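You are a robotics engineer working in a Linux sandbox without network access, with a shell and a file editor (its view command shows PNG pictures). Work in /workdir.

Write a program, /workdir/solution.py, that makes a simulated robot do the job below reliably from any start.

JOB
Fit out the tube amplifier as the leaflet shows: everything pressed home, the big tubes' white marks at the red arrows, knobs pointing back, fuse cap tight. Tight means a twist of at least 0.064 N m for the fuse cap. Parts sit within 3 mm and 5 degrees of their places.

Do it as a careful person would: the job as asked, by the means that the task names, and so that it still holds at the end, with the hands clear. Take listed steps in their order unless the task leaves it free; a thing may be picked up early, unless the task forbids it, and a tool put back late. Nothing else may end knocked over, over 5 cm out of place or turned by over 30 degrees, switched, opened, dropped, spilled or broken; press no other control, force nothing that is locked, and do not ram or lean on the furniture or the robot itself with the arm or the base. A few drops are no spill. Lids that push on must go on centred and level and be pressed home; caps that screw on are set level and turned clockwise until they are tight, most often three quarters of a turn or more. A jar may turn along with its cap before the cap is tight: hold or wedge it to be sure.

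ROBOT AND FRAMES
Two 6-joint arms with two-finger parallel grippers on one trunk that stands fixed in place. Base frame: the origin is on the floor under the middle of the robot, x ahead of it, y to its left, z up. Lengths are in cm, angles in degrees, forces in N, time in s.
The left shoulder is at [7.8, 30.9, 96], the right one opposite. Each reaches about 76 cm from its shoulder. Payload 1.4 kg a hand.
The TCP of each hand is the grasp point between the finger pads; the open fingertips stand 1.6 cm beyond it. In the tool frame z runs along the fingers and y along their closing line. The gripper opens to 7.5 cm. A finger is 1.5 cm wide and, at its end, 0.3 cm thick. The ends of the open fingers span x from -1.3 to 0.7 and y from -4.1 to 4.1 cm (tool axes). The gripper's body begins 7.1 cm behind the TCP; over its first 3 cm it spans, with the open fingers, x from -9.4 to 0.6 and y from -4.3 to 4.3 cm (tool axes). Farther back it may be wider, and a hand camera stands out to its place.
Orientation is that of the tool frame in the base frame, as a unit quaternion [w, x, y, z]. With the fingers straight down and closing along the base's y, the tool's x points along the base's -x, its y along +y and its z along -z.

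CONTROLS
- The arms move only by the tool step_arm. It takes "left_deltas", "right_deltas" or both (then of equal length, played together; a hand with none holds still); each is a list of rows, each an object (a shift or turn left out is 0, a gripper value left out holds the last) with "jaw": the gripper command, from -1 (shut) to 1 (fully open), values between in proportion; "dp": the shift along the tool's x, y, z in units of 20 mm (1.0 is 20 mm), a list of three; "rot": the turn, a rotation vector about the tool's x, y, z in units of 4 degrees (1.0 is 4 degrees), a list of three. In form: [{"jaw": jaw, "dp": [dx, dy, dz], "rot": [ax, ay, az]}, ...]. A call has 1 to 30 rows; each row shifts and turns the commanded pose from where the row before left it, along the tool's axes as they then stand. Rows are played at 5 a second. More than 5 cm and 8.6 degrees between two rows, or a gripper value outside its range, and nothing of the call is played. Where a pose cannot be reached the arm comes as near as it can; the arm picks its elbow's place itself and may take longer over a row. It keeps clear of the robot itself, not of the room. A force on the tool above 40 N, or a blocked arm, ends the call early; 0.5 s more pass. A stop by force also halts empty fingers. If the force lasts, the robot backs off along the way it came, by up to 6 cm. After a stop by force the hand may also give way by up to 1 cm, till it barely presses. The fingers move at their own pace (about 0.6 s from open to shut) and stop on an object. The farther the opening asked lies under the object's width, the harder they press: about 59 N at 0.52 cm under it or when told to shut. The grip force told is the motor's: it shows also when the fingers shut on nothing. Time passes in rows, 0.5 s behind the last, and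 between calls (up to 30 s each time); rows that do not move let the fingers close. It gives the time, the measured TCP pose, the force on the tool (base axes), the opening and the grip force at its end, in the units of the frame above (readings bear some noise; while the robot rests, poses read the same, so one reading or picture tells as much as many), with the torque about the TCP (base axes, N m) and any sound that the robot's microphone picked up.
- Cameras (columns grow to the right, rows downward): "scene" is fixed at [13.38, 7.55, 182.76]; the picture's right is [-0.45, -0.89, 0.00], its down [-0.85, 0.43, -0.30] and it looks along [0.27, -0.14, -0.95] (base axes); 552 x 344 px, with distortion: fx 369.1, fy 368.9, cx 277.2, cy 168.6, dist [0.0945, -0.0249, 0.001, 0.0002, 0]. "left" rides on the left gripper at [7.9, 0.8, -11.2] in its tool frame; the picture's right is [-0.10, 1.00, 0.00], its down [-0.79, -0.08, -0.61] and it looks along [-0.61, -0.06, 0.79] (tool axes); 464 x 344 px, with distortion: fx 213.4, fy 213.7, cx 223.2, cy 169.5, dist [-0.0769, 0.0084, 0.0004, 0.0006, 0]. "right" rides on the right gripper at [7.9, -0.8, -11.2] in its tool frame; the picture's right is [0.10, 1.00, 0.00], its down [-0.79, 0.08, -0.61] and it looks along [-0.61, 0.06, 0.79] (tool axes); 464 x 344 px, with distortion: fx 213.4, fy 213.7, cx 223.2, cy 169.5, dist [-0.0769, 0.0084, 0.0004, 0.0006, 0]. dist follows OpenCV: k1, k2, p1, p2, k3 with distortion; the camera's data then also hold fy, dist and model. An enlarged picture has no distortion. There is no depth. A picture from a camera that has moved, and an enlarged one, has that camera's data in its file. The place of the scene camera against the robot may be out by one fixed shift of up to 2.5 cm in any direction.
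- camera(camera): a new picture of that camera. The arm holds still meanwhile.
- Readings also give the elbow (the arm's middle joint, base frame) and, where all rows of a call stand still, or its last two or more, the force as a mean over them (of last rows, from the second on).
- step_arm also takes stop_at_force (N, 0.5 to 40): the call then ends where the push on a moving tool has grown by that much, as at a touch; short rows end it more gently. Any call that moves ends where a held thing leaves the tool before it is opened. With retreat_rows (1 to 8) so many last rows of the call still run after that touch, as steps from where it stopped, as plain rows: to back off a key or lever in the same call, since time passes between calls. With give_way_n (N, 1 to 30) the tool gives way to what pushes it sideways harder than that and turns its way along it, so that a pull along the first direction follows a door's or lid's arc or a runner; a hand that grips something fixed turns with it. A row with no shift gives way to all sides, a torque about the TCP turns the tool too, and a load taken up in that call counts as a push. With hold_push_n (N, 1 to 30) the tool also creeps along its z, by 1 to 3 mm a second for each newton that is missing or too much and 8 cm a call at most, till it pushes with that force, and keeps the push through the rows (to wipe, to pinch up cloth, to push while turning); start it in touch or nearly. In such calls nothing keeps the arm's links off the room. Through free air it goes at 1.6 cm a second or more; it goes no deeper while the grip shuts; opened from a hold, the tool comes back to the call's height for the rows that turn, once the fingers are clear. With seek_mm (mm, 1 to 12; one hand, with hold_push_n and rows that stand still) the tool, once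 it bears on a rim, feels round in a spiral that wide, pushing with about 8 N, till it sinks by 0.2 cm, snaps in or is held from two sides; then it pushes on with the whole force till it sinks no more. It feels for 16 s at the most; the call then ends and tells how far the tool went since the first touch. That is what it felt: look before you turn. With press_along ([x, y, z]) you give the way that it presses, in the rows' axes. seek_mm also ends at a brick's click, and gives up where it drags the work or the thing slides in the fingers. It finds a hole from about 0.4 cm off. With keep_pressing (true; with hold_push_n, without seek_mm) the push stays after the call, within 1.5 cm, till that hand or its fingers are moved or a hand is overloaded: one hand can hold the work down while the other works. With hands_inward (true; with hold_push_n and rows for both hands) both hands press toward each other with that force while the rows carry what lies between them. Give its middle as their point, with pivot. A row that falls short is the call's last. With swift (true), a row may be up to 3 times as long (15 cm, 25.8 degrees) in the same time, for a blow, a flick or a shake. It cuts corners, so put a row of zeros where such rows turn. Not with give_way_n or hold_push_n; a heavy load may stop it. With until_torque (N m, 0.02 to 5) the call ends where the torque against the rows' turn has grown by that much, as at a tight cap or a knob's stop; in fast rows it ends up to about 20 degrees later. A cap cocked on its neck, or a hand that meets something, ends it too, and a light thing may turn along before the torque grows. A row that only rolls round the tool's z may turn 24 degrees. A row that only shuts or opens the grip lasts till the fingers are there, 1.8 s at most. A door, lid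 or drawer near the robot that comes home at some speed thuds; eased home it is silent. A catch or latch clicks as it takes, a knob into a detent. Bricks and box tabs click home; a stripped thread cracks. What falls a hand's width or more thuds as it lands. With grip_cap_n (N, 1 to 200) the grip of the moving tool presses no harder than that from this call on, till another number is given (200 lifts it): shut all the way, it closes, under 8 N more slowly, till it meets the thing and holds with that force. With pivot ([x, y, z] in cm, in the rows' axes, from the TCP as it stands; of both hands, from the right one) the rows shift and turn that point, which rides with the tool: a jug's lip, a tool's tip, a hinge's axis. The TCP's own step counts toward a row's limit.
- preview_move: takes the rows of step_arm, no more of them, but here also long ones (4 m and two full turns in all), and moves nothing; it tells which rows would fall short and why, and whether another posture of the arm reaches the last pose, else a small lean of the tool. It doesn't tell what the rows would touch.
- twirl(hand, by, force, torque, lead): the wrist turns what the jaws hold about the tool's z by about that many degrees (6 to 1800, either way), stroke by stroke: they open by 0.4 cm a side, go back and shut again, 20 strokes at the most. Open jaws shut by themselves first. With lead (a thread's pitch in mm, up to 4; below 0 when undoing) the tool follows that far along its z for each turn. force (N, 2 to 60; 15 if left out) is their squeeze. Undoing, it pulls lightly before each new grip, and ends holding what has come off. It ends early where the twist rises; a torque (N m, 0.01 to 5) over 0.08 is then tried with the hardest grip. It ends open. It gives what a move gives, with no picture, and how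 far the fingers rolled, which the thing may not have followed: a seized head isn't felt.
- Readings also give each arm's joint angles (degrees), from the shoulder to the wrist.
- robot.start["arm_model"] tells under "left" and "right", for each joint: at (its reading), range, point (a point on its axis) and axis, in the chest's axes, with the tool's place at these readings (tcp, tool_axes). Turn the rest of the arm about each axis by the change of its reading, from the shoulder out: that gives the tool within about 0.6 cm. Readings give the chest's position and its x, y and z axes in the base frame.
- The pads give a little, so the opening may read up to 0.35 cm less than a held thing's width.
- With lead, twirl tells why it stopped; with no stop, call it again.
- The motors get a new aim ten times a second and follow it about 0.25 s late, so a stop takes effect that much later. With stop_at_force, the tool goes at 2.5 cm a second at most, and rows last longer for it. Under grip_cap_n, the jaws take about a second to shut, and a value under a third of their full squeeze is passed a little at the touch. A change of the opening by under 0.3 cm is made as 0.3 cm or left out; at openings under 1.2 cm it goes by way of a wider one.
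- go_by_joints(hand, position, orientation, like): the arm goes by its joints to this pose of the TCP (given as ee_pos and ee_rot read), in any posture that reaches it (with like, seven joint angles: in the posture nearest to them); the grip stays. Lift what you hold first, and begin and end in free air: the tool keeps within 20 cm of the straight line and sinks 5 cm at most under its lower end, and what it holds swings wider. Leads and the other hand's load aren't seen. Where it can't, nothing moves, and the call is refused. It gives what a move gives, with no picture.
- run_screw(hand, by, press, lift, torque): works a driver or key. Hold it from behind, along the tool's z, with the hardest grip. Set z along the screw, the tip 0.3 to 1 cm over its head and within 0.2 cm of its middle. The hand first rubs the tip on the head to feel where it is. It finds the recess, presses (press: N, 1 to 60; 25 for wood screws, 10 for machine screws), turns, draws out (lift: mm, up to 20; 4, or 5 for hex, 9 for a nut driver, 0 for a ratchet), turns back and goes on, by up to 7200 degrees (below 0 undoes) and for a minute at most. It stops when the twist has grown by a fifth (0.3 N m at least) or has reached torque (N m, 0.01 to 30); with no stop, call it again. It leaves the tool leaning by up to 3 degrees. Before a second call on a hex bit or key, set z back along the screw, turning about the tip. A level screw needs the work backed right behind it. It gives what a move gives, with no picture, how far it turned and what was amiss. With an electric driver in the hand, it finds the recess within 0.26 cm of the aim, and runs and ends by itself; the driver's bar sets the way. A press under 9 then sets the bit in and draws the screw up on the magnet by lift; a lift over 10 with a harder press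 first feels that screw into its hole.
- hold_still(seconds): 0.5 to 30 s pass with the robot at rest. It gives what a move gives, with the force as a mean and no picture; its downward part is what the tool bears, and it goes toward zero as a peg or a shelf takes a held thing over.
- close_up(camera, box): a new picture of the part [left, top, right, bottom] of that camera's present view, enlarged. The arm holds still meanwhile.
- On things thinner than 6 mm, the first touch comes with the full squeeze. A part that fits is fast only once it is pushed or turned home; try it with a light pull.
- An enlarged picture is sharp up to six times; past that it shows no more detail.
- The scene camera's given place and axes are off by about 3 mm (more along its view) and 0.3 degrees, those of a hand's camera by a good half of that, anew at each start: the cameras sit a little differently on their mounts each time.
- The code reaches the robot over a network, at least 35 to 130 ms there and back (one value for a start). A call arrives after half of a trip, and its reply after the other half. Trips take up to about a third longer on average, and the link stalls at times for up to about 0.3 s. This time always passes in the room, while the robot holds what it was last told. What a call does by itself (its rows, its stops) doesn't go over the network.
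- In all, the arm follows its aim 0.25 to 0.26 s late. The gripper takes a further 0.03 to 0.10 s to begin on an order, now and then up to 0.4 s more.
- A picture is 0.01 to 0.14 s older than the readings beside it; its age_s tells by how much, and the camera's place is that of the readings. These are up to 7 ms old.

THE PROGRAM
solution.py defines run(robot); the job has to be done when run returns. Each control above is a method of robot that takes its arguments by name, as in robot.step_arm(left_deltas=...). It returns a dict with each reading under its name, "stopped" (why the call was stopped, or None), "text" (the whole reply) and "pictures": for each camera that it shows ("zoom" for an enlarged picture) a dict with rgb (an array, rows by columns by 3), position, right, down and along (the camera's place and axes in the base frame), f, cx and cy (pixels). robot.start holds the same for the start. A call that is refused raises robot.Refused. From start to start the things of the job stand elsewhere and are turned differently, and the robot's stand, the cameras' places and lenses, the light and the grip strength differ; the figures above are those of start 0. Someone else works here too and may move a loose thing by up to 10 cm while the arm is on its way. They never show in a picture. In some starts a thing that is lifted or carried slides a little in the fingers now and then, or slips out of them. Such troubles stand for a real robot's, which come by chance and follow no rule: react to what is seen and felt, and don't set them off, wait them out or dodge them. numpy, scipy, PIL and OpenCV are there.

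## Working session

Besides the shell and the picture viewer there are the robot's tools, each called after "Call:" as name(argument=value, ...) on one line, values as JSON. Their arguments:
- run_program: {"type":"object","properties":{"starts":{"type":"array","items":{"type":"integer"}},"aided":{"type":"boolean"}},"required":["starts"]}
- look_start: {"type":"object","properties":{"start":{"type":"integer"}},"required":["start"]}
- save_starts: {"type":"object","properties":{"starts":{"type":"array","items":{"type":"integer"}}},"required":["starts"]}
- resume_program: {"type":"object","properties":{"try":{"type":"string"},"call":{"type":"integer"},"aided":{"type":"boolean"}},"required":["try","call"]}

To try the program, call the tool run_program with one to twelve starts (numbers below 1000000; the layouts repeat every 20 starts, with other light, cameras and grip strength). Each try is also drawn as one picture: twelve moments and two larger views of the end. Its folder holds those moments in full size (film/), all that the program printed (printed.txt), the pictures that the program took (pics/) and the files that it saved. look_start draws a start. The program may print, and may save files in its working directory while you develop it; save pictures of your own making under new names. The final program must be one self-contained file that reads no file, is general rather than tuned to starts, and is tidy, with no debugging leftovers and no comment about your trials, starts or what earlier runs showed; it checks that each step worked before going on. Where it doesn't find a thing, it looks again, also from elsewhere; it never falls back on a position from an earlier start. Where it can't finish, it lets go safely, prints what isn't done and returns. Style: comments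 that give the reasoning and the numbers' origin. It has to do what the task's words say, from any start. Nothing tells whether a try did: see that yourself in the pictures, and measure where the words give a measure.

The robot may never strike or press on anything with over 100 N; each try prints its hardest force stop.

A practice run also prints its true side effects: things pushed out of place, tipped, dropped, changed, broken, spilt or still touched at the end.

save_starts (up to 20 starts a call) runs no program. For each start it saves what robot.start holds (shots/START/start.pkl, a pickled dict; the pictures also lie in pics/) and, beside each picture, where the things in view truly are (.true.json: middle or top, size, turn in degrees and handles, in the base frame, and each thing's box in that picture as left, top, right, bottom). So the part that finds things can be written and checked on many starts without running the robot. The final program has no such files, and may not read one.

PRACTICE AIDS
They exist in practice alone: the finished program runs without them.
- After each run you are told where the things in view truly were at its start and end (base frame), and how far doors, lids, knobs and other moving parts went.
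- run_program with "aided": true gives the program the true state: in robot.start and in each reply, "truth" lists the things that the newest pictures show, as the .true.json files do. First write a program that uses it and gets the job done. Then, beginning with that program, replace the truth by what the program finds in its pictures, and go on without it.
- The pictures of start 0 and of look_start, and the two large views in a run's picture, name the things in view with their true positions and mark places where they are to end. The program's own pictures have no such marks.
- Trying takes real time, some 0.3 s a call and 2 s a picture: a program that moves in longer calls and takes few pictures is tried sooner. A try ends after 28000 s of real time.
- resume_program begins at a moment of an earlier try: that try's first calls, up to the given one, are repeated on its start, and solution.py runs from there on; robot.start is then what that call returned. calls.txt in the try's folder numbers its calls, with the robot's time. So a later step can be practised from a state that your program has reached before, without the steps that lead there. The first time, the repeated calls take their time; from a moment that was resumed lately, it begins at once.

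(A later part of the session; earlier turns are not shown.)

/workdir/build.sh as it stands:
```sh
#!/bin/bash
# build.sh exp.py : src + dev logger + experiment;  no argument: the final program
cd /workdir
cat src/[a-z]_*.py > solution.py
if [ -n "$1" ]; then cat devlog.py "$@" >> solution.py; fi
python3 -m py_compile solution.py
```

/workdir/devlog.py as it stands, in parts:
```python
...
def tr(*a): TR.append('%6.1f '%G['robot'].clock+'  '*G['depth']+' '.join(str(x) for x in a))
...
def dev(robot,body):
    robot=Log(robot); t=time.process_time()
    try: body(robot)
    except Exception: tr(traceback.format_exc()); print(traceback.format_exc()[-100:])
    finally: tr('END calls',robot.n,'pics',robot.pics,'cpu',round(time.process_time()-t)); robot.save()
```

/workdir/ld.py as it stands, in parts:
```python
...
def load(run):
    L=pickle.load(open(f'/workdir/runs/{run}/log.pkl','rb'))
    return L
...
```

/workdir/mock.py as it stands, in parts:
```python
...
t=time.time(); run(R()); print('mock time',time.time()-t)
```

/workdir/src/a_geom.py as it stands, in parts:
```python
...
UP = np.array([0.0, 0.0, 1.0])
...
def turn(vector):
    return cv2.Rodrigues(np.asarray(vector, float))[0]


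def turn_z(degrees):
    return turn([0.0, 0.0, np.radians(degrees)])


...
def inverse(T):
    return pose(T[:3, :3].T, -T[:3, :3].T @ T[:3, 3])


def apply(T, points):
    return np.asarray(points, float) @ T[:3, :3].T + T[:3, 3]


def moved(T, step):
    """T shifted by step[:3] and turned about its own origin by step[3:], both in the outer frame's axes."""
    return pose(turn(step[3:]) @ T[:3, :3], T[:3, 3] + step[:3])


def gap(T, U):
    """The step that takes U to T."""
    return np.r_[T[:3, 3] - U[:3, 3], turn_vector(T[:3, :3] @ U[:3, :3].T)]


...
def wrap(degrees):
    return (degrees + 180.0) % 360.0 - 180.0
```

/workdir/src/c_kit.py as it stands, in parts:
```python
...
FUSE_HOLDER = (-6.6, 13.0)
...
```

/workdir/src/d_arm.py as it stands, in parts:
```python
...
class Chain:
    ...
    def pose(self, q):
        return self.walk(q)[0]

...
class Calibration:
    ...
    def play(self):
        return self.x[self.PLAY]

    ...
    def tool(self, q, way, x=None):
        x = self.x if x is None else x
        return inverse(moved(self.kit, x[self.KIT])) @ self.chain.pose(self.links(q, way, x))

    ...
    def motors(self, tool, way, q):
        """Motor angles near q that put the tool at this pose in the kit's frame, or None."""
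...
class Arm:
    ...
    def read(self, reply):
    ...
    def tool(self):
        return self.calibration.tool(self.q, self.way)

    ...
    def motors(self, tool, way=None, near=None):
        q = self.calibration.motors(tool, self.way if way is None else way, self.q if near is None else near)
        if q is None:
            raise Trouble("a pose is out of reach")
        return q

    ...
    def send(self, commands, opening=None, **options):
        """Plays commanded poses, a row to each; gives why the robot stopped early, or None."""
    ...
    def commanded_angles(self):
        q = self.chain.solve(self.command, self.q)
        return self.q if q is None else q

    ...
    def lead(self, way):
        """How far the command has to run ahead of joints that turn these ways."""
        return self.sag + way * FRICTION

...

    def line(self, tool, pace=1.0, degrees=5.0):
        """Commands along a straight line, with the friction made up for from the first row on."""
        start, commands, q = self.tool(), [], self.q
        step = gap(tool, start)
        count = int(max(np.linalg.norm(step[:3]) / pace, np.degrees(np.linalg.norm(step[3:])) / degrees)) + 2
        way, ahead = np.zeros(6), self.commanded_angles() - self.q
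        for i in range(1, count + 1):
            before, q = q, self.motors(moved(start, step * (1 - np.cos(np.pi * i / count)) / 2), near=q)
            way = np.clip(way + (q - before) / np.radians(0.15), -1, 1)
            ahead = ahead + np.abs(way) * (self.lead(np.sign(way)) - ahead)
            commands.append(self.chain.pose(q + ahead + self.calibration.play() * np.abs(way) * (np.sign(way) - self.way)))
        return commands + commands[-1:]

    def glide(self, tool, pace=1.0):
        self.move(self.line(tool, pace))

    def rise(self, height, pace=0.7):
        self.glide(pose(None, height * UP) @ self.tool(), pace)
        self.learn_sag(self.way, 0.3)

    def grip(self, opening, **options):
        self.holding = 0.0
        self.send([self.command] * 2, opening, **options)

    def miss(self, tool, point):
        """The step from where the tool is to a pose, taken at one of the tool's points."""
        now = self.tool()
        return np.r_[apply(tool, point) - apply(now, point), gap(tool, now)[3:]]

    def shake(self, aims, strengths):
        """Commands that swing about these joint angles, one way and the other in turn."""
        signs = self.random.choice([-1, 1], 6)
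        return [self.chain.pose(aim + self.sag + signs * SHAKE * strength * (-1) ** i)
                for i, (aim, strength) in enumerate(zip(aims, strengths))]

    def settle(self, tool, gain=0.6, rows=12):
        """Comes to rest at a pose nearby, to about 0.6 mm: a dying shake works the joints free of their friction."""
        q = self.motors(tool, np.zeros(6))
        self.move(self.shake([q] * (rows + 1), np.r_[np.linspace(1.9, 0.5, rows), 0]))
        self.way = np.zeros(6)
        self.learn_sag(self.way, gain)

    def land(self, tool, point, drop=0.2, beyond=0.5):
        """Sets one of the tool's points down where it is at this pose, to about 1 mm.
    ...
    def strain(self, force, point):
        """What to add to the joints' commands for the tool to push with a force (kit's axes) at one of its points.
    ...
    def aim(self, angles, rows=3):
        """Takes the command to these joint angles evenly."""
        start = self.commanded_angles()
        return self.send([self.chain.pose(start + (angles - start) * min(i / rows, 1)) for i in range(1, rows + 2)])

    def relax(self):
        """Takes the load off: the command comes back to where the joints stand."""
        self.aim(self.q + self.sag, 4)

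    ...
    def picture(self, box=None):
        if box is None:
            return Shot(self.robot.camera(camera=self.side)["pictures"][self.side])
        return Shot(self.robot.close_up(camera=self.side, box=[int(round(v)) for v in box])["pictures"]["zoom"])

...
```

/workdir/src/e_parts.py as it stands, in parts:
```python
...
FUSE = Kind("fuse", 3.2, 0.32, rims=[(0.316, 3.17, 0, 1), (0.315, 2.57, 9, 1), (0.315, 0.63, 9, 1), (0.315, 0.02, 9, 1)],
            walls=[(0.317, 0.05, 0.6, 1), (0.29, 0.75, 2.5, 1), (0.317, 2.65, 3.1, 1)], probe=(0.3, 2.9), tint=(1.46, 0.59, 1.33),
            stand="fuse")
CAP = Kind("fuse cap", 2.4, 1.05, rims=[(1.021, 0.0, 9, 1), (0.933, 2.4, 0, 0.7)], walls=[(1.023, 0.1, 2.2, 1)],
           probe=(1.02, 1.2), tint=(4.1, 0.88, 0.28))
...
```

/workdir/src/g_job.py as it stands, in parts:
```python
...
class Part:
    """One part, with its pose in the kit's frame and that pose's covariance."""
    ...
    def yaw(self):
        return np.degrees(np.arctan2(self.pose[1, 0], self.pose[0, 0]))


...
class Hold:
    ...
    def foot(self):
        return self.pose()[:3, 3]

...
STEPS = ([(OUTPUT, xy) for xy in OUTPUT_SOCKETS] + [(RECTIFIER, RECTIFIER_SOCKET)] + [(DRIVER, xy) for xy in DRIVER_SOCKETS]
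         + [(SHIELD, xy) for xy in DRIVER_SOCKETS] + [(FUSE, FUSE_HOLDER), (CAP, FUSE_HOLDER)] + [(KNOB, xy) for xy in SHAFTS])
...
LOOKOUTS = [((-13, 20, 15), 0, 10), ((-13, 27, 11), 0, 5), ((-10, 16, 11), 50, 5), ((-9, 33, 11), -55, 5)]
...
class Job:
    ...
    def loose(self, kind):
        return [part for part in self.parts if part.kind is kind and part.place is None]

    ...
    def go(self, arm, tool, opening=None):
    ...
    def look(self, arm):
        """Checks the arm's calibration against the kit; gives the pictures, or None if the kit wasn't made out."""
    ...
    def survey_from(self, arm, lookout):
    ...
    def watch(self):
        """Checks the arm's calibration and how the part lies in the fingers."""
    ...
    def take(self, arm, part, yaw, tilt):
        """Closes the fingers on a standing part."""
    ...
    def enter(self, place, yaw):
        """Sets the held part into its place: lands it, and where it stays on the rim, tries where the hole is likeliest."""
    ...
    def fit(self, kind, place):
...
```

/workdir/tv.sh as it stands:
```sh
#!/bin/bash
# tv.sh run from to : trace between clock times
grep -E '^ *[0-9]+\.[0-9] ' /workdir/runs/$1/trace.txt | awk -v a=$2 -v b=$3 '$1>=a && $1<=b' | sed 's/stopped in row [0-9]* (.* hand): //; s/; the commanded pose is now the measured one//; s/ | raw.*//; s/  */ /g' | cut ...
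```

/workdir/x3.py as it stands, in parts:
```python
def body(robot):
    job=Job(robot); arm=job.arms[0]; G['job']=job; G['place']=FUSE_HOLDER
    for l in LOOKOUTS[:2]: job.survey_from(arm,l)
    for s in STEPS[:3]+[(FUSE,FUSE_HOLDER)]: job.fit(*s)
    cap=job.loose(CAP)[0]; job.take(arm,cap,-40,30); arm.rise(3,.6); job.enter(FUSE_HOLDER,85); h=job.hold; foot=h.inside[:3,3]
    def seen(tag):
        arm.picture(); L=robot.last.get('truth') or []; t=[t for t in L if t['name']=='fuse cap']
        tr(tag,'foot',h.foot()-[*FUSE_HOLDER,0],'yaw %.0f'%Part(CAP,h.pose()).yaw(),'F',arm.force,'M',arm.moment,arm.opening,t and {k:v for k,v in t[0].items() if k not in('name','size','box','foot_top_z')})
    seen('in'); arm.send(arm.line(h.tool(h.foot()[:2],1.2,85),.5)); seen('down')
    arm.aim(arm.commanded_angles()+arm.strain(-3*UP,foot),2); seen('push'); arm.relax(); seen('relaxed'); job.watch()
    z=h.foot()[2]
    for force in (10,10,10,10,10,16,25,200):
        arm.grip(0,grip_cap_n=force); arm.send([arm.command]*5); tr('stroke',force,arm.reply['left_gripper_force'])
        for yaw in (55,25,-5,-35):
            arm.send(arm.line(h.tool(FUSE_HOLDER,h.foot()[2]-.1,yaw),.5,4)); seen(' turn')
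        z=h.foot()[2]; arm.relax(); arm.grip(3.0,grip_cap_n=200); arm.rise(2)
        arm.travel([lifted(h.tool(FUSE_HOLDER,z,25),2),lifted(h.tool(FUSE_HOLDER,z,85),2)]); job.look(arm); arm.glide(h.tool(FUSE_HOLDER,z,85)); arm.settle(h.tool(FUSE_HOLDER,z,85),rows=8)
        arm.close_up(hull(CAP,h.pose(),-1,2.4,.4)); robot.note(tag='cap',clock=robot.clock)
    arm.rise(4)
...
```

```bash
cd /workdir
cat mock.py; python3 - <<'E'
import pickle
for s in range(14,20):
    d=pickle.load(open(f'shots/{s}/start.pkl','rb')); print(s,d['left_ee_pos'])
E
```

```text
"""kinematic dry run of solution.py (vision stubbed)"""
import pickle,sys,os,time,numpy as np
exec(compile(open('/workdir/solution.py').read(),'solution.py','exec'))
os.makedirs('/tmp/mock',exist_ok=True); os.chdir('/tmp/mock')
TRUE=[(OUTPUT,-12.5,22.5,130),(OUTPUT,-12.5,30,200),(RECTIFIER,-5,30,215),(FUSE,-4.5,21.5,0),(CAP,2,24,0)]+[(DRIVER,1.5,y,0) for y in(-21.5,-26.7,-31.9)]+[(SHIELD,-6,y,0) for y in(-21.1,-26.7,-32.3)]+[(KNOB,-14.3,y,a+90) for y,a in zip((-12.8,-18.6,-24.4,-30.2),(-65,-130,-25,-105))]
M={}
def _search(j,arm,shots):
    M['job']=j
    for k,x,y,a in TRUE:
        if (y>0)==(arm.side=='left') and k in j.missing():
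            p=Part(k,pose(turn_z(a),(x,y,-4.96+k.lift))); p.marked=k.mark is not None; j.parts.append(p)
Job.search=_search; Arm.locate=lambda *a:True
def measure(kind,guess,*a,**k): G['meas']=None; G['surprise']=[]; return guess,spreads(.05,.05,1,1),True
if 'G' not in globals(): G={}
class R:
    class Refused(Exception): pass
    def __init__(s):
        s.start=pickle.load(open('/workdir/shots/%s/start.pkl'%(sys.argv[1:] or [0])[0],'rb')); s.r={k:v for k,v in s.start.items() if k not in('pictures','arm_model','truth')}; s.r['stopped']=None
        chest=pose(np.array(s.start["chest axes"],float).T,s.start["chest position"]); s.ch={k:Chain(s.start['arm_model'][k],chest) for k in('left','right')}
        s.q={k:c.rest for k,c in s.ch.items()}; s.C={k:c.pose(c.rest) for k,c in s.ch.items()}
    def step_arm(s,**k):
        heard={}
        for side in s.ch:
            if side+'_deltas' not in k: continue
            assert 1<=len(k[side+'_deltas'])<=30
            for r in k[side+'_deltas']:
                assert np.linalg.norm(r['dp'])<=2.5 and np.linalg.norm(r['rot'])<=2.15
                s.C[side]=s.C[side]@pose(turn(np.radians(r['rot'])*4),np.array(r['dp'])*2); s.r['clock']+=.2
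                j=M.get('job'); C=s.C[side]
                q=s.ch[side].solve(C,s.q[side])
                if q is None: print('MOCK out of reach')
                else:
                    f=FRICTION*.9; s.q[side]=np.clip(s.q[side],q-f,q+f)
                if 'jaw' in r:
                    w=0
                    if j:
                        p=j.hold.part if j.hold else min(j.parts,key=lambda p:np.linalg.norm(p.pose[:3,3]+FITTINGS[p.kind].grip*UP-j.working.tool()[:3,3])); w=FITTINGS[p.kind].width
                    s.r[side+'_gripper_width']=max(w,(r['jaw']+1)*3.75)
            if j and j.hold and j.working:
                a=j.working; z=(a.calibration.tool(s.q[side],a.way)@j.hold.inside)[:3,3]; h=FITTINGS[j.hold.part.kind].home
                if z[2]>h+.3: M['z']=z
                if abs(z[1])<17 and z[0]>-10 and z[2]<h-.3:
                    heard={'heard':'snap'}; s.q[side]=a.motors(j.hold.tool(min([p for _,p in STEPS],key=lambda p:np.linalg.norm(p-M.get('z',z)[:2])),h,Part(None,j.hold.pose()).yaw()))
            T=s.ch[side].pose(s.q[side]); x,y,z,w=Rotation.from_matrix(T[:3,:3]).as_quat(); s.r[side+'_ee_rot']=[w,x,y,z]; s.r[side+'_ee_pos']=list(T[:3,3])
            a=np.zeros(7); a[s.ch[side].joints]=np.degrees(s.q[side]); s.r[side+'_joint angles']=list(a)
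            if 'hold_push_n' in k: s.C[side]=T
        s.r['clock']+=.5
        return dict(s.r,pictures={},**heard)
    def camera(s,camera): s.r['clock']+=.5; return dict(pictures={camera:dict(s.start['pictures'][camera],rgb=s.start['pictures'][camera]['rgb']*(camera=='scene'))})
    def close_up(s,camera,box): return dict(pictures={'zoom':s.camera(camera)['pictures'][camera]})
    def __getattr__(s,n): return lambda **k: dict(s.r,pictures={})
t=time.time(); run(R()); print('mock time',time.time()-t)
14 [27.59, 44.04, 99.84]
15 [27.86, 44.09, 99.92]
16 [27.75, 44.17, 99.91]
17 [31.03, 12.76, 100.17]
18 [27.63, 44.1, 99.82]
19 [27.73, 44.26, 99.94]
```

```bash
cd /workdir; cat src/a_geom.py; grep -n "^def \|^class \|^    def " src/b_edges.py; cat x2.py
```

```text
from dataclasses import dataclass
from functools import lru_cache

import cv2
import numpy as np
from scipy.spatial.transform import Rotation

UP = np.array([0.0, 0.0, 1.0])


# ------------------------------------------------------------------ poses
# A pose is a 4x4 matrix; lengths are in cm, angles in radians unless a name or comment says degrees.

def turn(vector):
    return cv2.Rodrigues(np.asarray(vector, float))[0]


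def turn_z(degrees):
    return turn([0.0, 0.0, np.radians(degrees)])


def turn_vector(matrix):
    return Rotation.from_matrix(matrix).as_rotvec()


def pose(rotation=None, position=(0.0, 0.0, 0.0)):
    T = np.eye(4)
    if rotation is not None:
        T[:3, :3] = rotation
    T[:3, 3] = position
    return T


def inverse(T):
    return pose(T[:3, :3].T, -T[:3, :3].T @ T[:3, 3])


def apply(T, points):
    return np.asarray(points, float) @ T[:3, :3].T + T[:3, 3]


def moved(T, step):
    """T shifted by step[:3] and turned about its own origin by step[3:], both in the outer frame's axes."""
    return pose(turn(step[3:]) @ T[:3, :3], T[:3, 3] + step[:3])


def gap(T, U):
    """The step that takes U to T."""
    return np.r_[T[:3, 3] - U[:3, 3], turn_vector(T[:3, :3] @ U[:3, :3].T)]


def unit(v):
    return v / np.maximum(np.linalg.norm(v, axis=-1, keepdims=True), 1e-12)


def wrap(degrees):
    return (degrees + 180.0) % 360.0 - 180.0
5:class Shot:
8:    def __init__(self, picture):
17:    def pixels(self, seen):
29:    def holds(self, pixels, margin=3):
32:    def sample(self, pixels):
43:class Edges:
46:    def __init__(self, points=(), along=(), look=STEP, width=0.0, weight=1.0, facing=(0, 0, 0)):
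53:    def fields(self):
56:    def __getitem__(self, keep):
59:    def __len__(self):
62:    def placed(self, T):
67:def joined(pieces):
71:def line(a, b, pitch=0.5, **style):
77:def circle(centre, radius, count=16, side=0, **style):
84:def edge_response(shot, at, normal, look, width, reach):
95:    def filtered(values, kernel):
112:def edge_candidates(response, count=3, floor=0.035):
123:def project_edges(shot, edges):
130:class Fit:
133:    def __init__(self, x, information, share, hits):
136:    def spread(self):
140:def fit_edges(shots, model, x, prior_x, prior_information, reaches=(8, 4, 3)):
179:def search_edges(shot, model, x, covariance, reach, tries=3):
215:def locate_edges(shots, model, x, covariance, reach):
def body(robot):
    job=Job(robot); job.survey(); Y=range(-110,111,10)
    def table(arm,part,posts,up,op,name):
        print(name)
        for tilt in (25,35,45):
            out=[]
            for yaw in Y:
                T=grasp(part,yaw,tilt); c=clearance(apply(T,hand_points(op)),posts); e=min(ease(arm,T),ease(arm,lifted(T,up)))
                out.append('%4.1f%s'%(min(c,9),' ' if e>25 else '.' if e>14 else 'x') if e>0 else '  -  ')
            print(' %d'%tilt,''.join(out))
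    print('   ',''.join('%4d '%y for y in Y))
    for kind,place in STEPS:
        f=FITTINGS[kind]; part=job.loose(kind)[0]; arm=job.arms[int(part.pose[1,3]<0)]
        if kind in(OUTPUT,DRIVER,FUSE): table(arm,part,job.posts(part),hover_height(kind),f.width+1.3,'take %s %s'%(kind.name,part.pose[:2,3]))
        part.pose=pose(None,(*place,f.home)); part.place=place
        table(arm,part,[p for p in job.posts(part) if np.hypot(p[0]-place[0],p[1]-place[1])>.5],f.rim+2-f.home,f.width+.7,'put %s %s'%(kind.name,place))
def run(robot): dev(robot,body)
```

```bash
cd /workdir; python3 - <<'E'
s=open('src/d_arm.py').read()
old=s[s.index("    def line(self, tool"):s.index("    def glide(self")]
new='''    def follow(self, path, count):
        """Commands along path(0...1), easing in and out, with the friction made up for from the first row on."""
        commands, q = [], self.q
        way, ahead = np.zeros(6), self.commanded_angles() - self.q
        for i in range(1, count + 1):
            before, q = q, self.motors(path((1 - np.cos(np.pi * i / count)) / 2), near=q)
            way = np.clip(way + (q - before) / np.radians(0.15), -1, 1)
            ahead = ahead + np.abs(way) * (self.lead(np.sign(way)) - ahead)
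            commands.append(self.chain.pose(q + ahead + self.calibration.play() * np.abs(way) * (np.sign(way) - self.way)))
        return commands + commands[-1:]

    def line(self, tool, pace=1.0, degrees=5.0):
        start = self.tool()
        step = gap(tool, start)
        count = int(max(np.linalg.norm(step[:3]) / pace, np.degrees(np.linalg.norm(step[3:])) / degrees)) + 2
        return self.follow(lambda t: moved(start, step * t), count)

'''
s=s.replace(old,new)
s=s.replace('''    def miss(self, tool, point):
        """The step from where the tool is to a pose, taken at one of the tool's points."""
        now = self.tool()
        return np.r_[apply(tool, point) - apply(now, point), gap(tool, now)[3:]]

''','')
open('src/d_arm.py','w').write(s)
E
cat > x4.py <<'E'
def body(robot):
    job=Job(robot); arm=job.arms[0]; G['job']=job; G['place']=P=np.array(FUSE_HOLDER); A=robot.start['left_ee_pos'][0]<27.7
    for l in LOOKOUTS[:2]: job.survey_from(arm,l)
    for s in STEPS[:3]+[(FUSE,FUSE_HOLDER)]: job.fit(*s)
    cap=job.loose(CAP)[0]; job.take(arm,cap,-40,30); arm.rise(3,.6); h=job.hold
    def tru():
        L=robot.last.get('truth') or []; t=[t for t in L if t['name']=='fuse cap']
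        return t and '%s y%d t%d'%(t[0]['centre'],t[0]['yaw'],t[0]['tilt'])
    def seen(tag,pic=True):
        if pic: arm.picture()
        tr(tag,h.foot()-[*P,0],'yaw %.0f'%Part(CAP,h.pose()).yaw(),'F',arm.force,'M',arm.moment,arm.opening,tru() if pic else '')
    Y=85; job.go(arm,h.tool(P,4.3,Y)); job.watch()
    def unload():
        arm.relax()
        for _ in range(5):
            if abs(arm.force[2])<2.5: break
            known=arm.command; arm.send([pose(None,np.clip(arm.force[2]/7,-1,2)*UP)@known]*3); arm.command=known
    u=turn_z(45)[:,0]
    for i in range(9):
        off=.1*np.array([np.cos(i*2.4),np.sin(i*2.4)]); tr('--- trial',i,off)
        arm.glide(h.tool(P+off,2.9,Y),.5); arm.settle(h.tool(P+off,2.9,Y)); job.watch(); foot=h.inside[:3,3]
        if i%3==0 and i<8:
            arm.land(h.tool(P+off,2.2,Y),foot)
            arm.send([arm.command]*5,hold_push_n=5,seek_mm=4,press_along=(-arm.tool()[2,:3]).tolist()); tr('seek',[ (k,v) for k,v in arm.reply.items() if 'seek' in k or 'felt' in k or 'note' in k],arm.reply.get('text','')[:250].replace('\n','|')); seen('sought')
            unload()
        else:
            def T(xy,z,t): return pose(turn(np.cross(UP,u)*np.radians(t))@turn_z(Y),(*xy,z))@inverse(h.inside)
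            arm.glide(T(P+off+.15*u[:2],2.8,7),.5)
            arm.land(T(P+off+.15*u[:2],2.2,7),foot)
            base=arm.q+arm.sag; load=arm.strain(-4*UP-2.5*u,foot)
            arm.aim(base+load,3); 
            if h.foot()[2]>1.9:
                q1=arm.q+arm.motors(T(P,2.0,0))-arm.motors(T(P,2.0,7))
                arm.send(arm.shake([arm.q+(q1-arm.q)*t+arm.strain(-3*UP-1.5*u*(1-t),foot) for t in np.linspace(0,1,8)],[.7]*7+[0]))
            seen('tilted'); arm.relax()
        tr('RESULT',i,h.foot()[2]<1.92)
        if i==8 and h.foot()[2]<1.92: break
        arm.glide(h.tool(h.foot()[:2],h.foot()[2],Y),.5); arm.rise(1.2,.4)
    else: job.enter(FUSE_HOLDER,Y)
    arm.send(arm.line(h.tool(P,1.6,Y),.5)); arm.relax(); job.watch(); z=1.75
    def arc(a,b,z,**k): return arm.send(arm.follow(lambda t:h.tool(P,z,a+(b-a)*t),int(abs(a-b)/5)+2),**k)
    force,stuck,prev=(5 if A else 8),0,None
    for n in range(26):
        arm.grip(0,grip_cap_n=force); arm.send([arm.command]*5); tr('stroke',n,force,arm.reply['left_gripper_force'])
        z=max(1.3,z-.033)
        k={'until_torque':.1} if not A and n%2 else {}
        arc(85,25,z,**k); seen(' half',0); y=Part(CAP,h.pose()).yaw(); arc(y,-35,z,**k); seen(' end'); tr(' grip',arm.reply['left_gripper_force'])
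        L=[t for t in robot.last.get('truth') or [] if t['name']=='fuse cap']
        if L:
            if prev is not None and abs(wrap(prev-L[0]['yaw']-120))>30:
                stuck+=1
                if stuck>1: force=(8,12,17,25,35,200,200)[min(stuck-2,6)]
            prev=L[0]['yaw']
        if stuck>7: break
        y=Part(CAP,h.pose()).yaw(); arm.grip(3.4,grip_cap_n=200); arm.relax(); arc(y,85,z)
        if n%4==0: job.look(arm)
        arm.settle(h.tool(P,z,85),rows=6)
    arm.grip(3.4,grip_cap_n=200); arm.rise(4)
def run(robot): dev(robot,body)
E
./build.sh x4.py && OMP_NUM_THREADS=1 timeout 500 python3 mock.py 2>&1 | tail -5; tail -5 /tmp/mock/trace.txt | cut -c1-200; grep -c RESULT /tmp/mock/trace.txt
```

```text
mock time 29.27510118484497
 852.9  half [-0.03 -0.02  1.33] yaw 25 F [0.2 0.  1.3] M [ 0.03 -0.01  0.  ] 1.96 
 856.2  end [-0.07 -0.05  1.23] yaw -35 F [0.2 0.  1.3] M [ 0.03 -0.01  0.  ] 1.96 []
 856.2  grip 0.2
 859.1  aim [-0.09 -0.1   1.24] F [0.2 0.  1.3]
 869.9 END calls 519 pics 175 cpu 28
9
```

Call:
run_program(starts=[14,15], aided=true)

```text
start 14: the program ran to its end; ended at 847 s after 505 calls; force stops 0; side effects: none; picture: runs/021_start14/film.png
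truly, at the start (base frame, cm): rectifier tube middle [53.0, 30.0, 79.6], turned -55.0 degrees; output tube middle [45.5, 22.5, 80.7], turned -140.0 degrees; output tube middle [45.5, 30.0, 80.7], turned -70.0 degrees; driver tube middle [59.5, -21.5, 78.6], turned -90.0 degrees; driver tube middle [59.5, -26.7, 78.6], turned -90.0 degrees; driver tube middle [59.5, -31.9, 78.6], turned -90.0 degrees; tube shield middle [52.0, -21.1, 78.4], turned -90.0 degrees; tube shield middle [52.0, -26.7, 78.4], turned -90.0 degrees; tube shield middle [52.0, -32.3, 78.4], turned -90.0 degrees; fuse cap middle [60.0, 24.0, 76.6], turned -90.0 degrees; pointer knob middle [43.7, -12.8, 76.4], turned -65.0 degrees; pointer knob middle [43.7, -18.6, 76.4], turned -130.0 degrees; pointer knob middle [43.7, -24.4, 76.4], turned -25.0 degrees; pointer knob middle [43.7, -30.2, 76.4], turned -105.0 degrees
truly, at the end (base frame, cm): rectifier tube middle [58.1, 13.0, 84.5], turned -90.0 degrees; output tube middle [58.1, 6.5, 85.6], turned -90.0 degrees; output tube middle [58.1, 0.0, 85.6], turned -91.0 degrees; driver tube middle [59.5, -21.5, 78.6], turned -90.0 degrees; driver tube middle [59.5, -26.7, 78.6], turned -90.0 degrees; driver tube middle [59.5, -31.9, 78.6], turned -90.0 degrees; tube shield middle [52.0, -21.1, 78.4], turned -90.0 degrees; tube shield middle [52.0, -26.7, 78.4], turned -90.0 degrees; tube shield middle [52.0, -32.3, 78.4], turned -90.0 degrees; fuse cap middle [51.5, 13.0, 83.0], turned -6.0 degrees; pointer knob middle [43.7, -12.8, 76.4], turned -65.0 degrees; pointer knob middle [43.7, -18.6, 76.4], turned -130.0 degrees; pointer knob middle [43.7, -24.4, 76.4], turned -25.0 degrees; pointer knob middle [43.7, -30.2, 76.4], turned -105.0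 degrees; amplifier chassis middle [58.1, 0.0, 81.2], turned -90.0 degrees; amplifier kit board middle [55.0, 0.0, 75.7], turned -90.0 degrees

start 15: the program ran to its end; ended at 642 s after 438 calls; force stops 0; side effects: ta fuse cap is still touched; picture: runs/021_start15/film.png
truly, at the start (base frame, cm): rectifier tube middle [53.0, 30.0, 79.6], turned -55.0 degrees; output tube middle [45.5, 22.5, 80.7], turned -140.0 degrees; output tube middle [45.5, 30.0, 80.7], turned -70.0 degrees; driver tube middle [59.5, -21.5, 78.6], turned -90.0 degrees; driver tube middle [59.5, -26.7, 78.6], turned -90.0 degrees; driver tube middle [59.5, -31.9, 78.6], turned -90.0 degrees; tube shield middle [52.0, -21.1, 78.4], turned -90.0 degrees; tube shield middle [52.0, -26.7, 78.4], turned -90.0 degrees; tube shield middle [52.0, -32.3, 78.4], turned -90.0 degrees; fuse cap middle [60.0, 24.0, 76.6], turned -90.0 degrees; pointer knob middle [43.7, -12.8, 76.4], turned -65.0 degrees; pointer knob middle [43.7, -18.6, 76.4], turned -130.0 degrees; pointer knob middle [43.7, -24.4, 76.4], turned -25.0 degrees; pointer knob middle [43.7, -30.2, 76.4], turned -105.0 degrees
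truly, at the end (base frame, cm): cartridge fuse middle [51.4, 13.0, 82.0], turned -73.0 degrees; rectifier tube middle [58.1, 13.0, 84.5], turned -90.0 degrees; output tube middle [58.1, 6.5, 85.6], turned -91.0 degrees; output tube middle [58.1, 0.0, 85.6], turned -91.0 degrees; driver tube middle [59.5, -31.9, 78.6], turned -90.0 degrees; tube shield middle [52.0, -21.1, 78.4], turned -90.0 degrees; tube shield middle [52.0, -32.3, 78.4], turned -90.0 degrees; fuse cap middle [51.8, 12.9, 83.8], turned -4.0 degrees; pointer knob middle [43.7, -12.8, 76.4], turned -65.0 degrees; pointer knob middle [43.7, -18.6, 76.4], turned -130.0 degrees; pointer knob middle [43.7, -24.4, 76.4], turned -25.0 degrees; amplifier chassis middle [58.1, 0.0, 81.2], turned -90.0 degrees; amplifier kit board middle [55.0, 0.0, 75.7], turned -90.0 degrees; amplifier leaflet middle [84.0, 0.0, 87.8], turned -90.0 degrees; yellow band t-shirt middle [71.2, 50.8, 78.0], its own corners (two of the hem, then the upper outer ends) [[75.4, 53.4, 74.6], [71.5, 49.7, 74.6], [59.9, 53.5, 74.6], [68.2, 54.4, 74.6]], the middle of its top edge [68.0, 52.9, 80.3], 16% lying open
aise Trouble(f"the {hold.part.kind.name} won't go in")
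<run_path>.Trouble: the fuse cap won't go in
```

```bash
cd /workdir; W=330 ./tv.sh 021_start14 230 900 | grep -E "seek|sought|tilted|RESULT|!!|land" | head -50
```

```text
 231.8 land [-0.09 -0.03 2.06] F [0.1 0.1 1.1]
 276.1 land [ 0.12 -0.08 2.15] F [-2.6 1.5 1. ]
 293.4 seek [] clock: 293.4|left_ee_pos: [51.21, 11.87, 85.91]|left_ee_rot: [0.275, -0.366, 0.886, 0.067]|left_wrist_force: [-0.5, 0.0, 5.3]|left_mean force: [-0.96, -0.16, 5.7]|left_moment: [0.02, 0.06, 0.01]|left_gripper_width: 1.98|left_gripper_force: 59.3|left_
 293.4 sought [ 0.31 -0.09 2.15] yaw 85 F [-0.5 0. 5.3] M [0.02 0.06 0.01] 1.98 [51.8, 12.9, 83.8] y-5 t3
 296.3 RESULT 0 False
 309.9 land [-0.19 0.06 3.07] F [-2. 0.3 4.7]
 313.4 tilted [-0.27 -0.09 3.14] yaw 84 F [ 1. -1. 5.1] M [ 0.03 0.01 -0.01] 1.98 [51.2, 12.9, 84.7] y-6 t1
 315.1 RESULT 1 False
 328.4 land [0.1 0.06 2.17] F [-2.5 1.1 0.8]
 332.0 tilted [-0.09 0.01 1.75] yaw 85 F [ 1.9 -1. 2.6] M [-0.14 0.12 -0.03] 1.98 [51.5, 13.0, 83.3] y-5 t0
 333.7 RESULT 2 True
 345.2 land [0.09 0.04 2.17] F [-3.3 1.7 1.2]
 362.5 seek [] clock: 362.5|left_ee_pos: [51.17, 11.92, 85.9]|left_ee_rot: [0.271, -0.366, 0.887, 0.075]|left_wrist_force: [1.4, -0.4, 6.6]|left_mean force: [-0.77, -0.29, 5.69]|left_moment: [0.02, 0.05, 0.01]|left_gripper_width: 1.98|left_gripper_force: 59.2|left_
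 362.5 sought [ 0.2 -0.1 2.15] yaw 85 F [ 1.4 -0.4 6.6] M [0.02 0.05 0.01] 1.98 [51.7, 12.9, 83.8] y-5 t3
 364.2 RESULT 3 False
 377.5 land [-0.41 0.14 2.21] F [-0.9 -0.4 1.6]
 381.1 tilted [-0.48 0.02 2.2 ] yaw 84 F [ 2.6 -1.1 4.2] M [-0.01 -0.02 -0.04] 1.98 [51.1, 13.0, 83.8] y-6 t1
 382.8 RESULT 4 False
 396.1 land [0.22 0.11 2.13] F [-1.5 1.6 1.2]
 399.7 tilted [0.21 0.09 2.17] yaw 84 F [ 1.4 -1.2 7. ] M [-0.02 0.06 -0.01] 1.98 [51.7, 13.0, 83.8] y-6 t1
 401.3 RESULT 5 False
 412.9 land [0.01 0.03 2.14] F [-1.6 1. 2.9]
 430.1 seek [] clock: 430.1|left_ee_pos: [51.14, 12.04, 85.92]|left_ee_rot: [0.277, -0.37, 0.884, 0.067]|left_wrist_force: [1.4, 0.3, 6.8]|left_mean force: [-0.57, -0.41, 5.73]|left_moment: [0.06, 0.06, -0.01]|left_gripper_width: 1.98|left_gripper_force: 59.0|left_
 430.1 sought [ 0.19 -0.05 2.15] yaw 85 F [1.4 0.3 6.8] M [ 0.06 0.06 -0.01] 1.98 [51.7, 13.0, 83.9] y-5 t4
 432.9 RESULT 6 False
 446.6 land [-1.18 0.38 2.25] F [-1.7 0.5 2.9]
 450.2 tilted [-1.38 0.15 2.24] yaw 84 F [-0.4 0.5 2.9] M [-0.02 0.03 -0.01] 1.98 [50.2, 13.1, 83.8] y-6 t3
 451.8 RESULT 7 False
 465.5 land [0.28 0.19 2.12] F [-1. 0.6 2.3]
 469.0 tilted [0.16 0.03 2.17] yaw 85 F [ 1.4 -1.8 4.5] M [-0.03 0.07 0. ] 1.98 [51.7, 13.0, 83.8] y-5 t0
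 470.7 RESULT 8 False
 486.1 land [-0.05 -0.07 1.8 ] F [ 0.3 -0.1 0. ]
```

```bash
cd /workdir; W=170 ./tv.sh 021_start14 230 900 | grep -E "stroke| end|!!|grip" | awk '/stroke/{s=$3" "$4" "$5} / end /{e=$0} /!!/{print} / grip /{print s" | "e" | "$3}' | sed 's/ end \[[^]]*\]//' | tail -30
```

```text
0 5 7.0 |  499.0 yaw -35 F [-1.4 -0.5 0. ] M [-0.04 -0.03 0.02] 2.05 [51.5, 13.0, 83.3] y-124 t0 | 7.0
1 5 6.8 |  520.9 yaw -35 F [-2.4 0.1 0.2] M [0.02 0.03 0.03] 2.05 [51.5, 13.0, 83.3] y116 t0 | 6.7
2 5 8.6 |  542.3 yaw -35 F [-2.3 -0.2 -0.2] M [ 0.01 -0.07 0. ] 2.0 [51.5, 13.0, 83.2] y-3 t0 | 8.5
3 5 7.4 |  564.4 yaw -35 F [-1.7 -0.5 1.5] M [0. 0.01 0.02] 2.05 [51.5, 13.0, 83.2] y-121 t0 | 6.9
4 5 6.7 |  586.1 yaw -35 F [-2.4 -0.6 -0.9] M [-0.06 0.02 0.04] 2.05 [51.5, 13.0, 83.2] y118 t0 | 6.5
5 5 8.6 |  607.6 yaw -35 F [-2.5 -1.1 0.7] M [-0.03 -0.03 0.05] 2.02 [51.5, 13.0, 83.1] y0 t0 | 8.9
6 5 7.1 |  629.7 yaw -35 F [-2.1 -1.3 0.5] M [-0.03 -0.06 0.02] 2.04 [51.5, 13.0, 83.1] y-119 t0 | 6.5
7 5 7.1 |  651.1 yaw -35 F [-2.2 -1. -0.8] M [-0.03 -0.01 -0.01] 2.05 [51.5, 13.0, 83.1] y121 t0 | 7.1
8 5 7.0 |  672.3 yaw -34 F [-1.9 -0.8 0.6] M [0. 0.02 0.09] 2.03 [51.5, 13.0, 83.0] y3 t0 | 8.2
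9 5 6.9 |  694.4 yaw -34 F [-1. -1.1 -0.6] M [ 0.02 -0.05 0.03] 2.05 [51.5, 13.0, 83.0] y-6 t0 | 3.8
10 5 7.4 |  716.5 yaw -34 F [-2.2 -0.3 -0.5] M [-0.01 -0.04 0.04] 2.03 [51.5, 13.0, 83.0] y-6 t0 | 5.7
11 8 7.1 |  737.7 yaw -34 F [-3.2 0.4 0.5] M [ 0.02 -0.02 0.05] 2.03 [51.5, 13.0, 83.0] y-6 t0 | 5.9
12 12 15.6 |  759.1 yaw -34 F [-3. -0.5 0.1] M [0. 0.04 0.09] 2.03 [51.5, 13.0, 83.0] y-6 t0 | 10.6
13 17 16.1 |  780.7 yaw -35 F [-1.9 -0.2 0.7] M [-0.04 -0.04 0.04] 1.99 [51.5, 13.0, 83.0] y-6 t0 | 14.0
14 25 21.6 |  801.8 yaw -35 F [-1.4 -2.4 0.5] M [ 0.03 -0.06 0.13] 2.0 [51.5, 13.0, 83.0] y-6 t0 | 21.6
15 35 34.7 |  822.9 yaw -34 F [-0.7 -0.9 0.6] M [0.01 0.06 0.2 ] 1.99 [51.5, 13.0, 83.0] y-6 t0 | 33.7
16 200 59.4 |  843.6 yaw -34 F [-1.6 -2.4 0.6] M [ 0.01 -0.11 0.31] 1.89 [51.5, 13.0, 83.0] y-6 t0 | 58.9
```

```bash
cd /workdir
W=150 ./tv.sh 021_start15 230 900 | grep -E "watch|sought|tilted|RESULT|!!|land|aim|RESYNC" | sed 's/watch sh [^ ]* \[[^]]*\] - //; s/ F \[/ F[/; s/yaw.*\] 1.98//' | awk '/err/{e=$0; sub(/.*err/,"err",e); sub(/tyaw [^ ]* /,"",e)} /land/{printf "\n%s | %s", e, $0; k=0} /aim/{k++; if(k==1){a=$0; sub(/.*aim/,"",a); printf " > %s", a}} /sought|tilted/{a=$0; sub(/^ *[0-9.]* /,"",a); printf " >> %s",a} /RESYNC/{printf " RS"}' | cut -c1-190
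```

```text
 >  [-0.07 0.01 0.02] F[ 0.8 -2.3 0. ] RS RS RS
err [-0.07 -0.01 -0.01] tilt 0 |  275.6 land [ 0.13 -0.06 2.23] F[-0.4 -0.6 2.5] >> sought [0.29 0.04 2.14] yaw 85 F[-0.1 -1. 7.9] M [0. 0.11 0. ] 1.99 [51.8, 13.0, 83.8] y-5 t2 >  [0.27 0.0
err [-0.16 0.03 0. ] tilt 0 |  310.8 land [-0.03 0.11 1.94] F[ 1. -1. 0.8] >  [-0.16 -0.09 1.76] F[2.5 0.2 3. ] >> tilted [-0.16 -0.09 1.76] yaw 85 F[2.5 0.2 3. ] M [ 0.1 -0.04 0.03] 1.99 [5
err [-0.08 -0.03 0.06] tilt 1 |  327.5 land [0. 0.06 2.13] F[-1.9 1.2 0.9] >  [-0.31 -0.09 1.83] F[-0.2 2.6 -0.2] >> tilted [-0.31 -0.09 1.83] yaw 85 F[-0.2 2.6 -0.2] M [ 0.1 -0.11 -0.04] 1.
err [-0.1 0.02 0.07] tilt 1 |  342.7 land [0.12 0.06 2.19] F[-0.1 -0.7 4. ] >> sought [0.26 0.16 2.18] yaw 85 F[1.2 0.2 6.5] M [0.01 0.08 0. ] 1.99 [51.7, 13.1, 83.8] y-4 t3 >  [0.24 0.11 2.
err [-0.17 -0. 0.06] tilt 1 |  376.4 land [-0.21 0.31 2.24] F[-1. 0.8 3.4] >  [-0.37 0.11 2.21] F[0.9 2.1 4.4] >> tilted [-0.26 0.16 2.23] yaw 84 F[ 0.8 -1.1 6.3] M [-0.03 0. -0.03] 1.99 [51
err [-0.13 0.04 0.08] tilt 0 |  395.4 land [0.18 0.07 2.15] F[-1.3 0.6 2.5] >  [ 0.07 -0.01 2.15] F[1. 0.1 5.8] >> tilted [0.15 0.02 2.18] yaw 85 F[1.1 0.6 2.9] M [-0.03 0.05 -0.02] 1.99 [51
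err [-0.14 0.03 -0.01] tilt 0 |  412.7 land [0.04 0.05 2.2 ] F[-1.6 0.7 2.6] >> sought [0.18 0.09 2.13] yaw 85 F[ 0.2 -0.1 5.6] M [0.04 0.09 0.03] 1.99 [51.7, 13.1, 83.8] y-5 t2 >  [0.26 0.2
err [-0.16 0.05 0.02] tilt 1 |  446.7 land [0.05 0.07 2.17] F[-1.6 -0.9 1.7] >  [-0.2 -0.08 1.85] F[1.8 0.8 0.8] >> tilted [-0.2 -0.08 1.85] yaw 85 F[1.8 0.8 0.8] M [ 0.05 -0.1 0.04] 1.99 [5
err [-0.1 -0.02 0.08] tilt 2 |  463.4 land [ 0.25 -0.01 2.22] F[-2.1 1.8 1.8] >  [ 0.14 -0.16 2.18] F[1.6 0.5 5.1] >> tilted [ 0.19 -0.18 2.2 ] yaw 85 F[ 1.1 -0.7 6. ] M [-0.01 0.08 -0.02] 1
err [-0.16 0.01 0.1 ] tilt 1 |  484.3 land [-0. -0.06 2.2 ] F[-0.5 0.2 3.3] >  [-0.03 -0.05 2.09] F[-0.5 0.5 7.3]
err [-0.11 0. 0.05] tilt 0 |  496.1 land [0.13 0.06 2.19] F[-1.4 0.6 2.1] >  [0.13 0.07 2.08] F[-0.5 -0.9 6.2]
err [-0.11 0.04 0.07] tilt 1 |  508.1 land [-0.05 0.12 2.19] F[-3.9 1.3 1.9] >  [-0.06 0.14 2.1 ] F[ 0.4 -0.4 7.9]
err [-0.23 0.12 -0.05] tilt 1 |  520.1 land [-0.05 0.01 2.21] F[-0.7 -0.2 1.8] >  [-0.1 0.02 2.09] F[-1.2 1.3 5.6]
err [-0.15 0.02 0.01] tilt 0 |  532.0 land [-0.23 -0.24 2.18] F[ 0.5 -0.2 1.9] >  [-0.27 -0.25 2.09] F[0.8 0. 6.5]
err [-0.11 -0.02 0.01] tilt 1 |  543.9 land [-0.22 -0.07 2.18] F[-1.6 0.6 2.2] >  [-0.24 -0.07 2.08] F[-1.1 1.7 5.4]
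err [-0.1 -0.01 0. ] tilt 0 |  555.7 land [ 0.03 -0.12 2.2 ] F[-0.8 0.1 1.8] >  [-0.03 -0.11 2.1 ] F[-1.9 1. 5.2]
err [-0.16 0.02 -0.02] tilt 0 |  567.5 land [0.18 0.17 2.22] F[-1.2 0.3 1.3] >  [0.14 0.17 2.11] F[-1.5 1.6 6.2]
err [-0.1 0.02 0.05] tilt 0 |  579.4 land [0.07 0.09 2.22] F[-1.1 0.6 1.6] >  [0.02 0.13 2.08] F[-1.8 1.1 6.7]
err [-0.1 0.04 0.05] tilt 1 |  591.3 land [-0.16 -0.12 2.19] F[-1.4 0.5 1.4] >  [-0.18 -0.11 2.06] F[-0.9 0.8 5.6]
err [-0.16 0.05 -0. ] tilt 0 |  603.1 land [ 0.21 -0.16 2.23] F[-0.1 0.9 1.2] >  [ 0.18 -0.17 2.1 ] F[0.7 0.6 5.6]
err [-0.13 0.06 -0.02] tilt 0 |  614.9 land [-0.03 -0.27 2.21] F[ 0. -0.2 1.1] >  [-0.09 -0.29 2.1 ] F[-0.8 1.4 5.5]
err [-0.1 0.03 0.05] tilt 0 |  626.8 land [0.16 0.26 2.18] F[-2.3 0.3 2.6] >  [0.12 0.28 2.08] F[-1.2 1.2 5.4]
err [-0.08 0.06 0.02] tilt 0 |  638.6 land [0.23 0.07 2.21] F[-2.1 1.4 -0.1] >  [0.2 0.07 2.1 ] F[0.6 0.2 5.8]
```

```bash
cd /workdir; cat > x5.py <<'E'
def body(robot):
    job=Job(robot); arm=job.arms[0]; G['job']=job; G['place']=P=np.array(FUSE_HOLDER)
    for l in LOOKOUTS[:2]: job.survey_from(arm,l)
    for s in STEPS[:3]+[(FUSE,FUSE_HOLDER)]: job.fit(*s)
    cap=job.loose(CAP)[0]; job.take(arm,cap,-40,30); arm.rise(3,.6); h=job.hold
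    Y=85; job.go(arm,h.tool(P,4.3,Y)); job.watch()
    u=turn_z(45)[:,0]; v=np.cross(UP,u); rnd=np.random.default_rng(int(robot.start['left_ee_pos'][0]*100))
    def T(xy,z,t): return pose(turn(v*np.radians(t))@turn_z(Y),(*xy,z))@inverse(h.inside)
    def f(): d=h.foot()-[*P,0]; return np.array([d@u,d@v,d[2]])
    for i in range(24):
        V=i%4; off=rnd.normal(0,.05,2); lean=(8,12,12,8)[V]
        arm.glide(h.tool(P,3.7,Y),.5); arm.settle(h.tool(P,3.7,Y),rows=8); job.watch(); foot=h.inside[:3,3]
        if V<2:
            arm.glide(T(P+off,2.6,lean),.4); arm.land(T(P+off+.1*u[:2],2.2,lean),foot); a=f()
            arm.send(arm.shake([arm.q+arm.strain((-4*UP-3.5*u)*min(1,t/3),foot) for t in range(1,10)],[.8]*8+[0]))
        elif V==2:
            arm.send(arm.line(T(P+off+.05*u[:2],2.1,lean),.3)); a=f()
            arm.send(arm.shake([arm.q+arm.strain(-4*UP+u*np.interp(t,[0,3,9],[1.5,1.5,-3.5]),foot) for t in range(13)],[.8]*12+[0]))
        else:
            arm.glide(T(P+off,2.6,lean),.4); arm.land(T(P+off+.1*u[:2],2.2,lean),foot); a=f()
            arm.send(arm.shake([arm.q+arm.strain((-5*UP-5*u)*t/12-1.5*UP,foot) for t in range(1,14)],[1.1]*12+[0]))
        b=f(); F=arm.force; arm.relax(); c=f()
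        tr('RESULT',V,int(c[2]<1.98),a,b,c,F)
        arm.send(arm.line(h.tool(h.foot()[:2],h.foot()[2],Y),.5)); arm.send(arm.line(h.tool(P,2.9,Y),.4))
    arm.rise(2)
def run(robot): dev(robot,body)
E
./build.sh x5.py && OMP_NUM_THREADS=1 timeout 500 python3 mock.py 2>&1 | tail -5; tail -2 /tmp/mock/trace.txt | cut -c1-200
```

```text
mock time 26.431490898132324
 602.7 RESULT 3 1 [0.07 0.11 1.68] [-4.18  1.89 -0.72] [-4.18  1.89 -0.72] [0.2 0.  1.3]
 609.8 END calls 420 pics 168 cpu 26
```

Call:
run_program(starts=[15,16], aided=true)

```text
start 15: the program ran to its end; ended at 393 s after 295 calls; force stops 0; side effects: none; picture: runs/022_start15/film.png
truly, at the start (base frame, cm): rectifier tube middle [53.0, 30.0, 79.6], turned -55.0 degrees; output tube middle [45.5, 22.5, 80.7], turned -140.0 degrees; output tube middle [45.5, 30.0, 80.7], turned -70.0 degrees; driver tube middle [59.5, -21.5, 78.6], turned -90.0 degrees; driver tube middle [59.5, -26.7, 78.6], turned -90.0 degrees; driver tube middle [59.5, -31.9, 78.6], turned -90.0 degrees; tube shield middle [52.0, -21.1, 78.4], turned -90.0 degrees; tube shield middle [52.0, -26.7, 78.4], turned -90.0 degrees; tube shield middle [52.0, -32.3, 78.4], turned -90.0 degrees; fuse cap middle [60.0, 24.0, 76.6], turned -90.0 degrees; pointer knob middle [43.7, -12.8, 76.4], turned -65.0 degrees; pointer knob middle [43.7, -18.6, 76.4], turned -130.0 degrees; pointer knob middle [43.7, -24.4, 76.4], turned -25.0 degrees; pointer knob middle [43.7, -30.2, 76.4], turned -105.0 degrees
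truly, at the end (base frame, cm): rectifier tube middle [57.1, 12.7, 84.5], turned -89.0 degrees; output tube middle [57.3, 6.2, 85.6], turned -89.0 degrees; output tube middle [57.5, -0.3, 85.6], turned -89.0 degrees; driver tube middle [59.5, -21.5, 78.6], turned -90.0 degrees; driver tube middle [59.5, -26.7, 78.6], turned -90.0 degrees; driver tube middle [59.5, -31.9, 78.6], turned -90.0 degrees; tube shield middle [52.0, -21.1, 78.4], turned -90.0 degrees; tube shield middle [52.0, -26.7, 78.4], turned -90.0 degrees; tube shield middle [52.0, -32.3, 78.4], turned -90.0 degrees; fuse cap middle [50.5, 12.5, 83.3], turned -10.0 degrees; pointer knob middle [43.7, -12.8, 76.4], turned -65.0 degrees; pointer knob middle [43.7, -18.6, 76.4], turned -130.0 degrees; pointer knob middle [43.7, -24.4, 76.4], turned -25.0 degrees; amplifier chassis middle [57.5, -0.3, 81.2], turned -88.0 degrees; amplifier kit board middle [55.0, 0.0, 75.7], turned -90.0 degrees; amplifier leaflet middle [84.0, 0.0, 87.8], turned -90.0 degrees
e part has slipped out of the fingers")
<run_path>.Trouble: the part has slipped out of the fingers

start 16: the program ran to its end; ended at 466 s after 354 calls; force stops 0; side effects: none; picture: runs/022_start16/film.png
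truly, at the start (base frame, cm): cartridge fuse middle [53.5, 21.5, 77.0], turned -90.0 degrees; rectifier tube middle [53.0, 30.0, 79.6], turned -55.0 degrees; output tube middle [45.5, 22.5, 80.7], turned -140.0 degrees; output tube middle [45.5, 30.0, 80.7], turned -70.0 degrees; driver tube middle [59.5, -21.5, 78.6], turned -90.0 degrees; driver tube middle [59.5, -26.7, 78.6], turned -90.0 degrees; driver tube middle [59.5, -31.9, 78.6], turned -90.0 degrees; tube shield middle [52.0, -21.1, 78.4], turned -90.0 degrees; tube shield middle [52.0, -26.7, 78.4], turned -90.0 degrees; tube shield middle [52.0, -32.3, 78.4], turned -90.0 degrees; fuse cap middle [60.0, 24.0, 76.6], turned -90.0 degrees; pointer knob middle [43.7, -12.8, 76.4], turned -65.0 degrees; pointer knob middle [43.7, -18.6, 76.4], turned -130.0 degrees; pointer knob middle [43.7, -24.4, 76.4], turned -25.0 degrees; pointer knob middle [43.7, -30.2, 76.4], turned -105.0 degrees
truly, at the end (base frame, cm): cartridge fuse middle [51.4, 12.9, 82.0], turned -76.0 degrees; rectifier tube middle [58.0, 12.9, 84.5], turned -89.0 degrees; output tube middle [58.0, 6.4, 85.6], turned -90.0 degrees; output tube middle [58.0, -0.1, 85.6], turned -91.0 degrees; driver tube middle [59.5, -26.8, 78.6], turned -90.0 degrees; driver tube middle [59.5, -32.0, 78.6], turned -90.0 degrees; tube shield middle [52.0, -21.1, 78.4], turned -90.0 degrees; tube shield middle [52.0, -26.7, 78.4], turned -90.0 degrees; tube shield middle [52.0, -32.3, 78.4], turned -90.0 degrees; fuse cap middle [51.3, 12.6, 83.4], turned 18.0 degrees; pointer knob middle [43.7, -12.8, 76.4], turned -65.0 degrees; pointer knob middle [43.7, -18.6, 76.4], turned -130.0 degrees; pointer knob middle [43.7, -24.4, 76.4], turned -25.0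 degrees; pointer knob middle [43.7, -30.2, 76.4], turned -105.0 degrees; amplifier chassis middle [58.0, -0.1, 81.2], turned -90.0 degrees; amplifier kit board middle [55.0, 0.0, 75.7], turned -90.0 degrees
e part has slipped out of the fingers")
<run_path>.Trouble: the part has slipped out of the fingers
```

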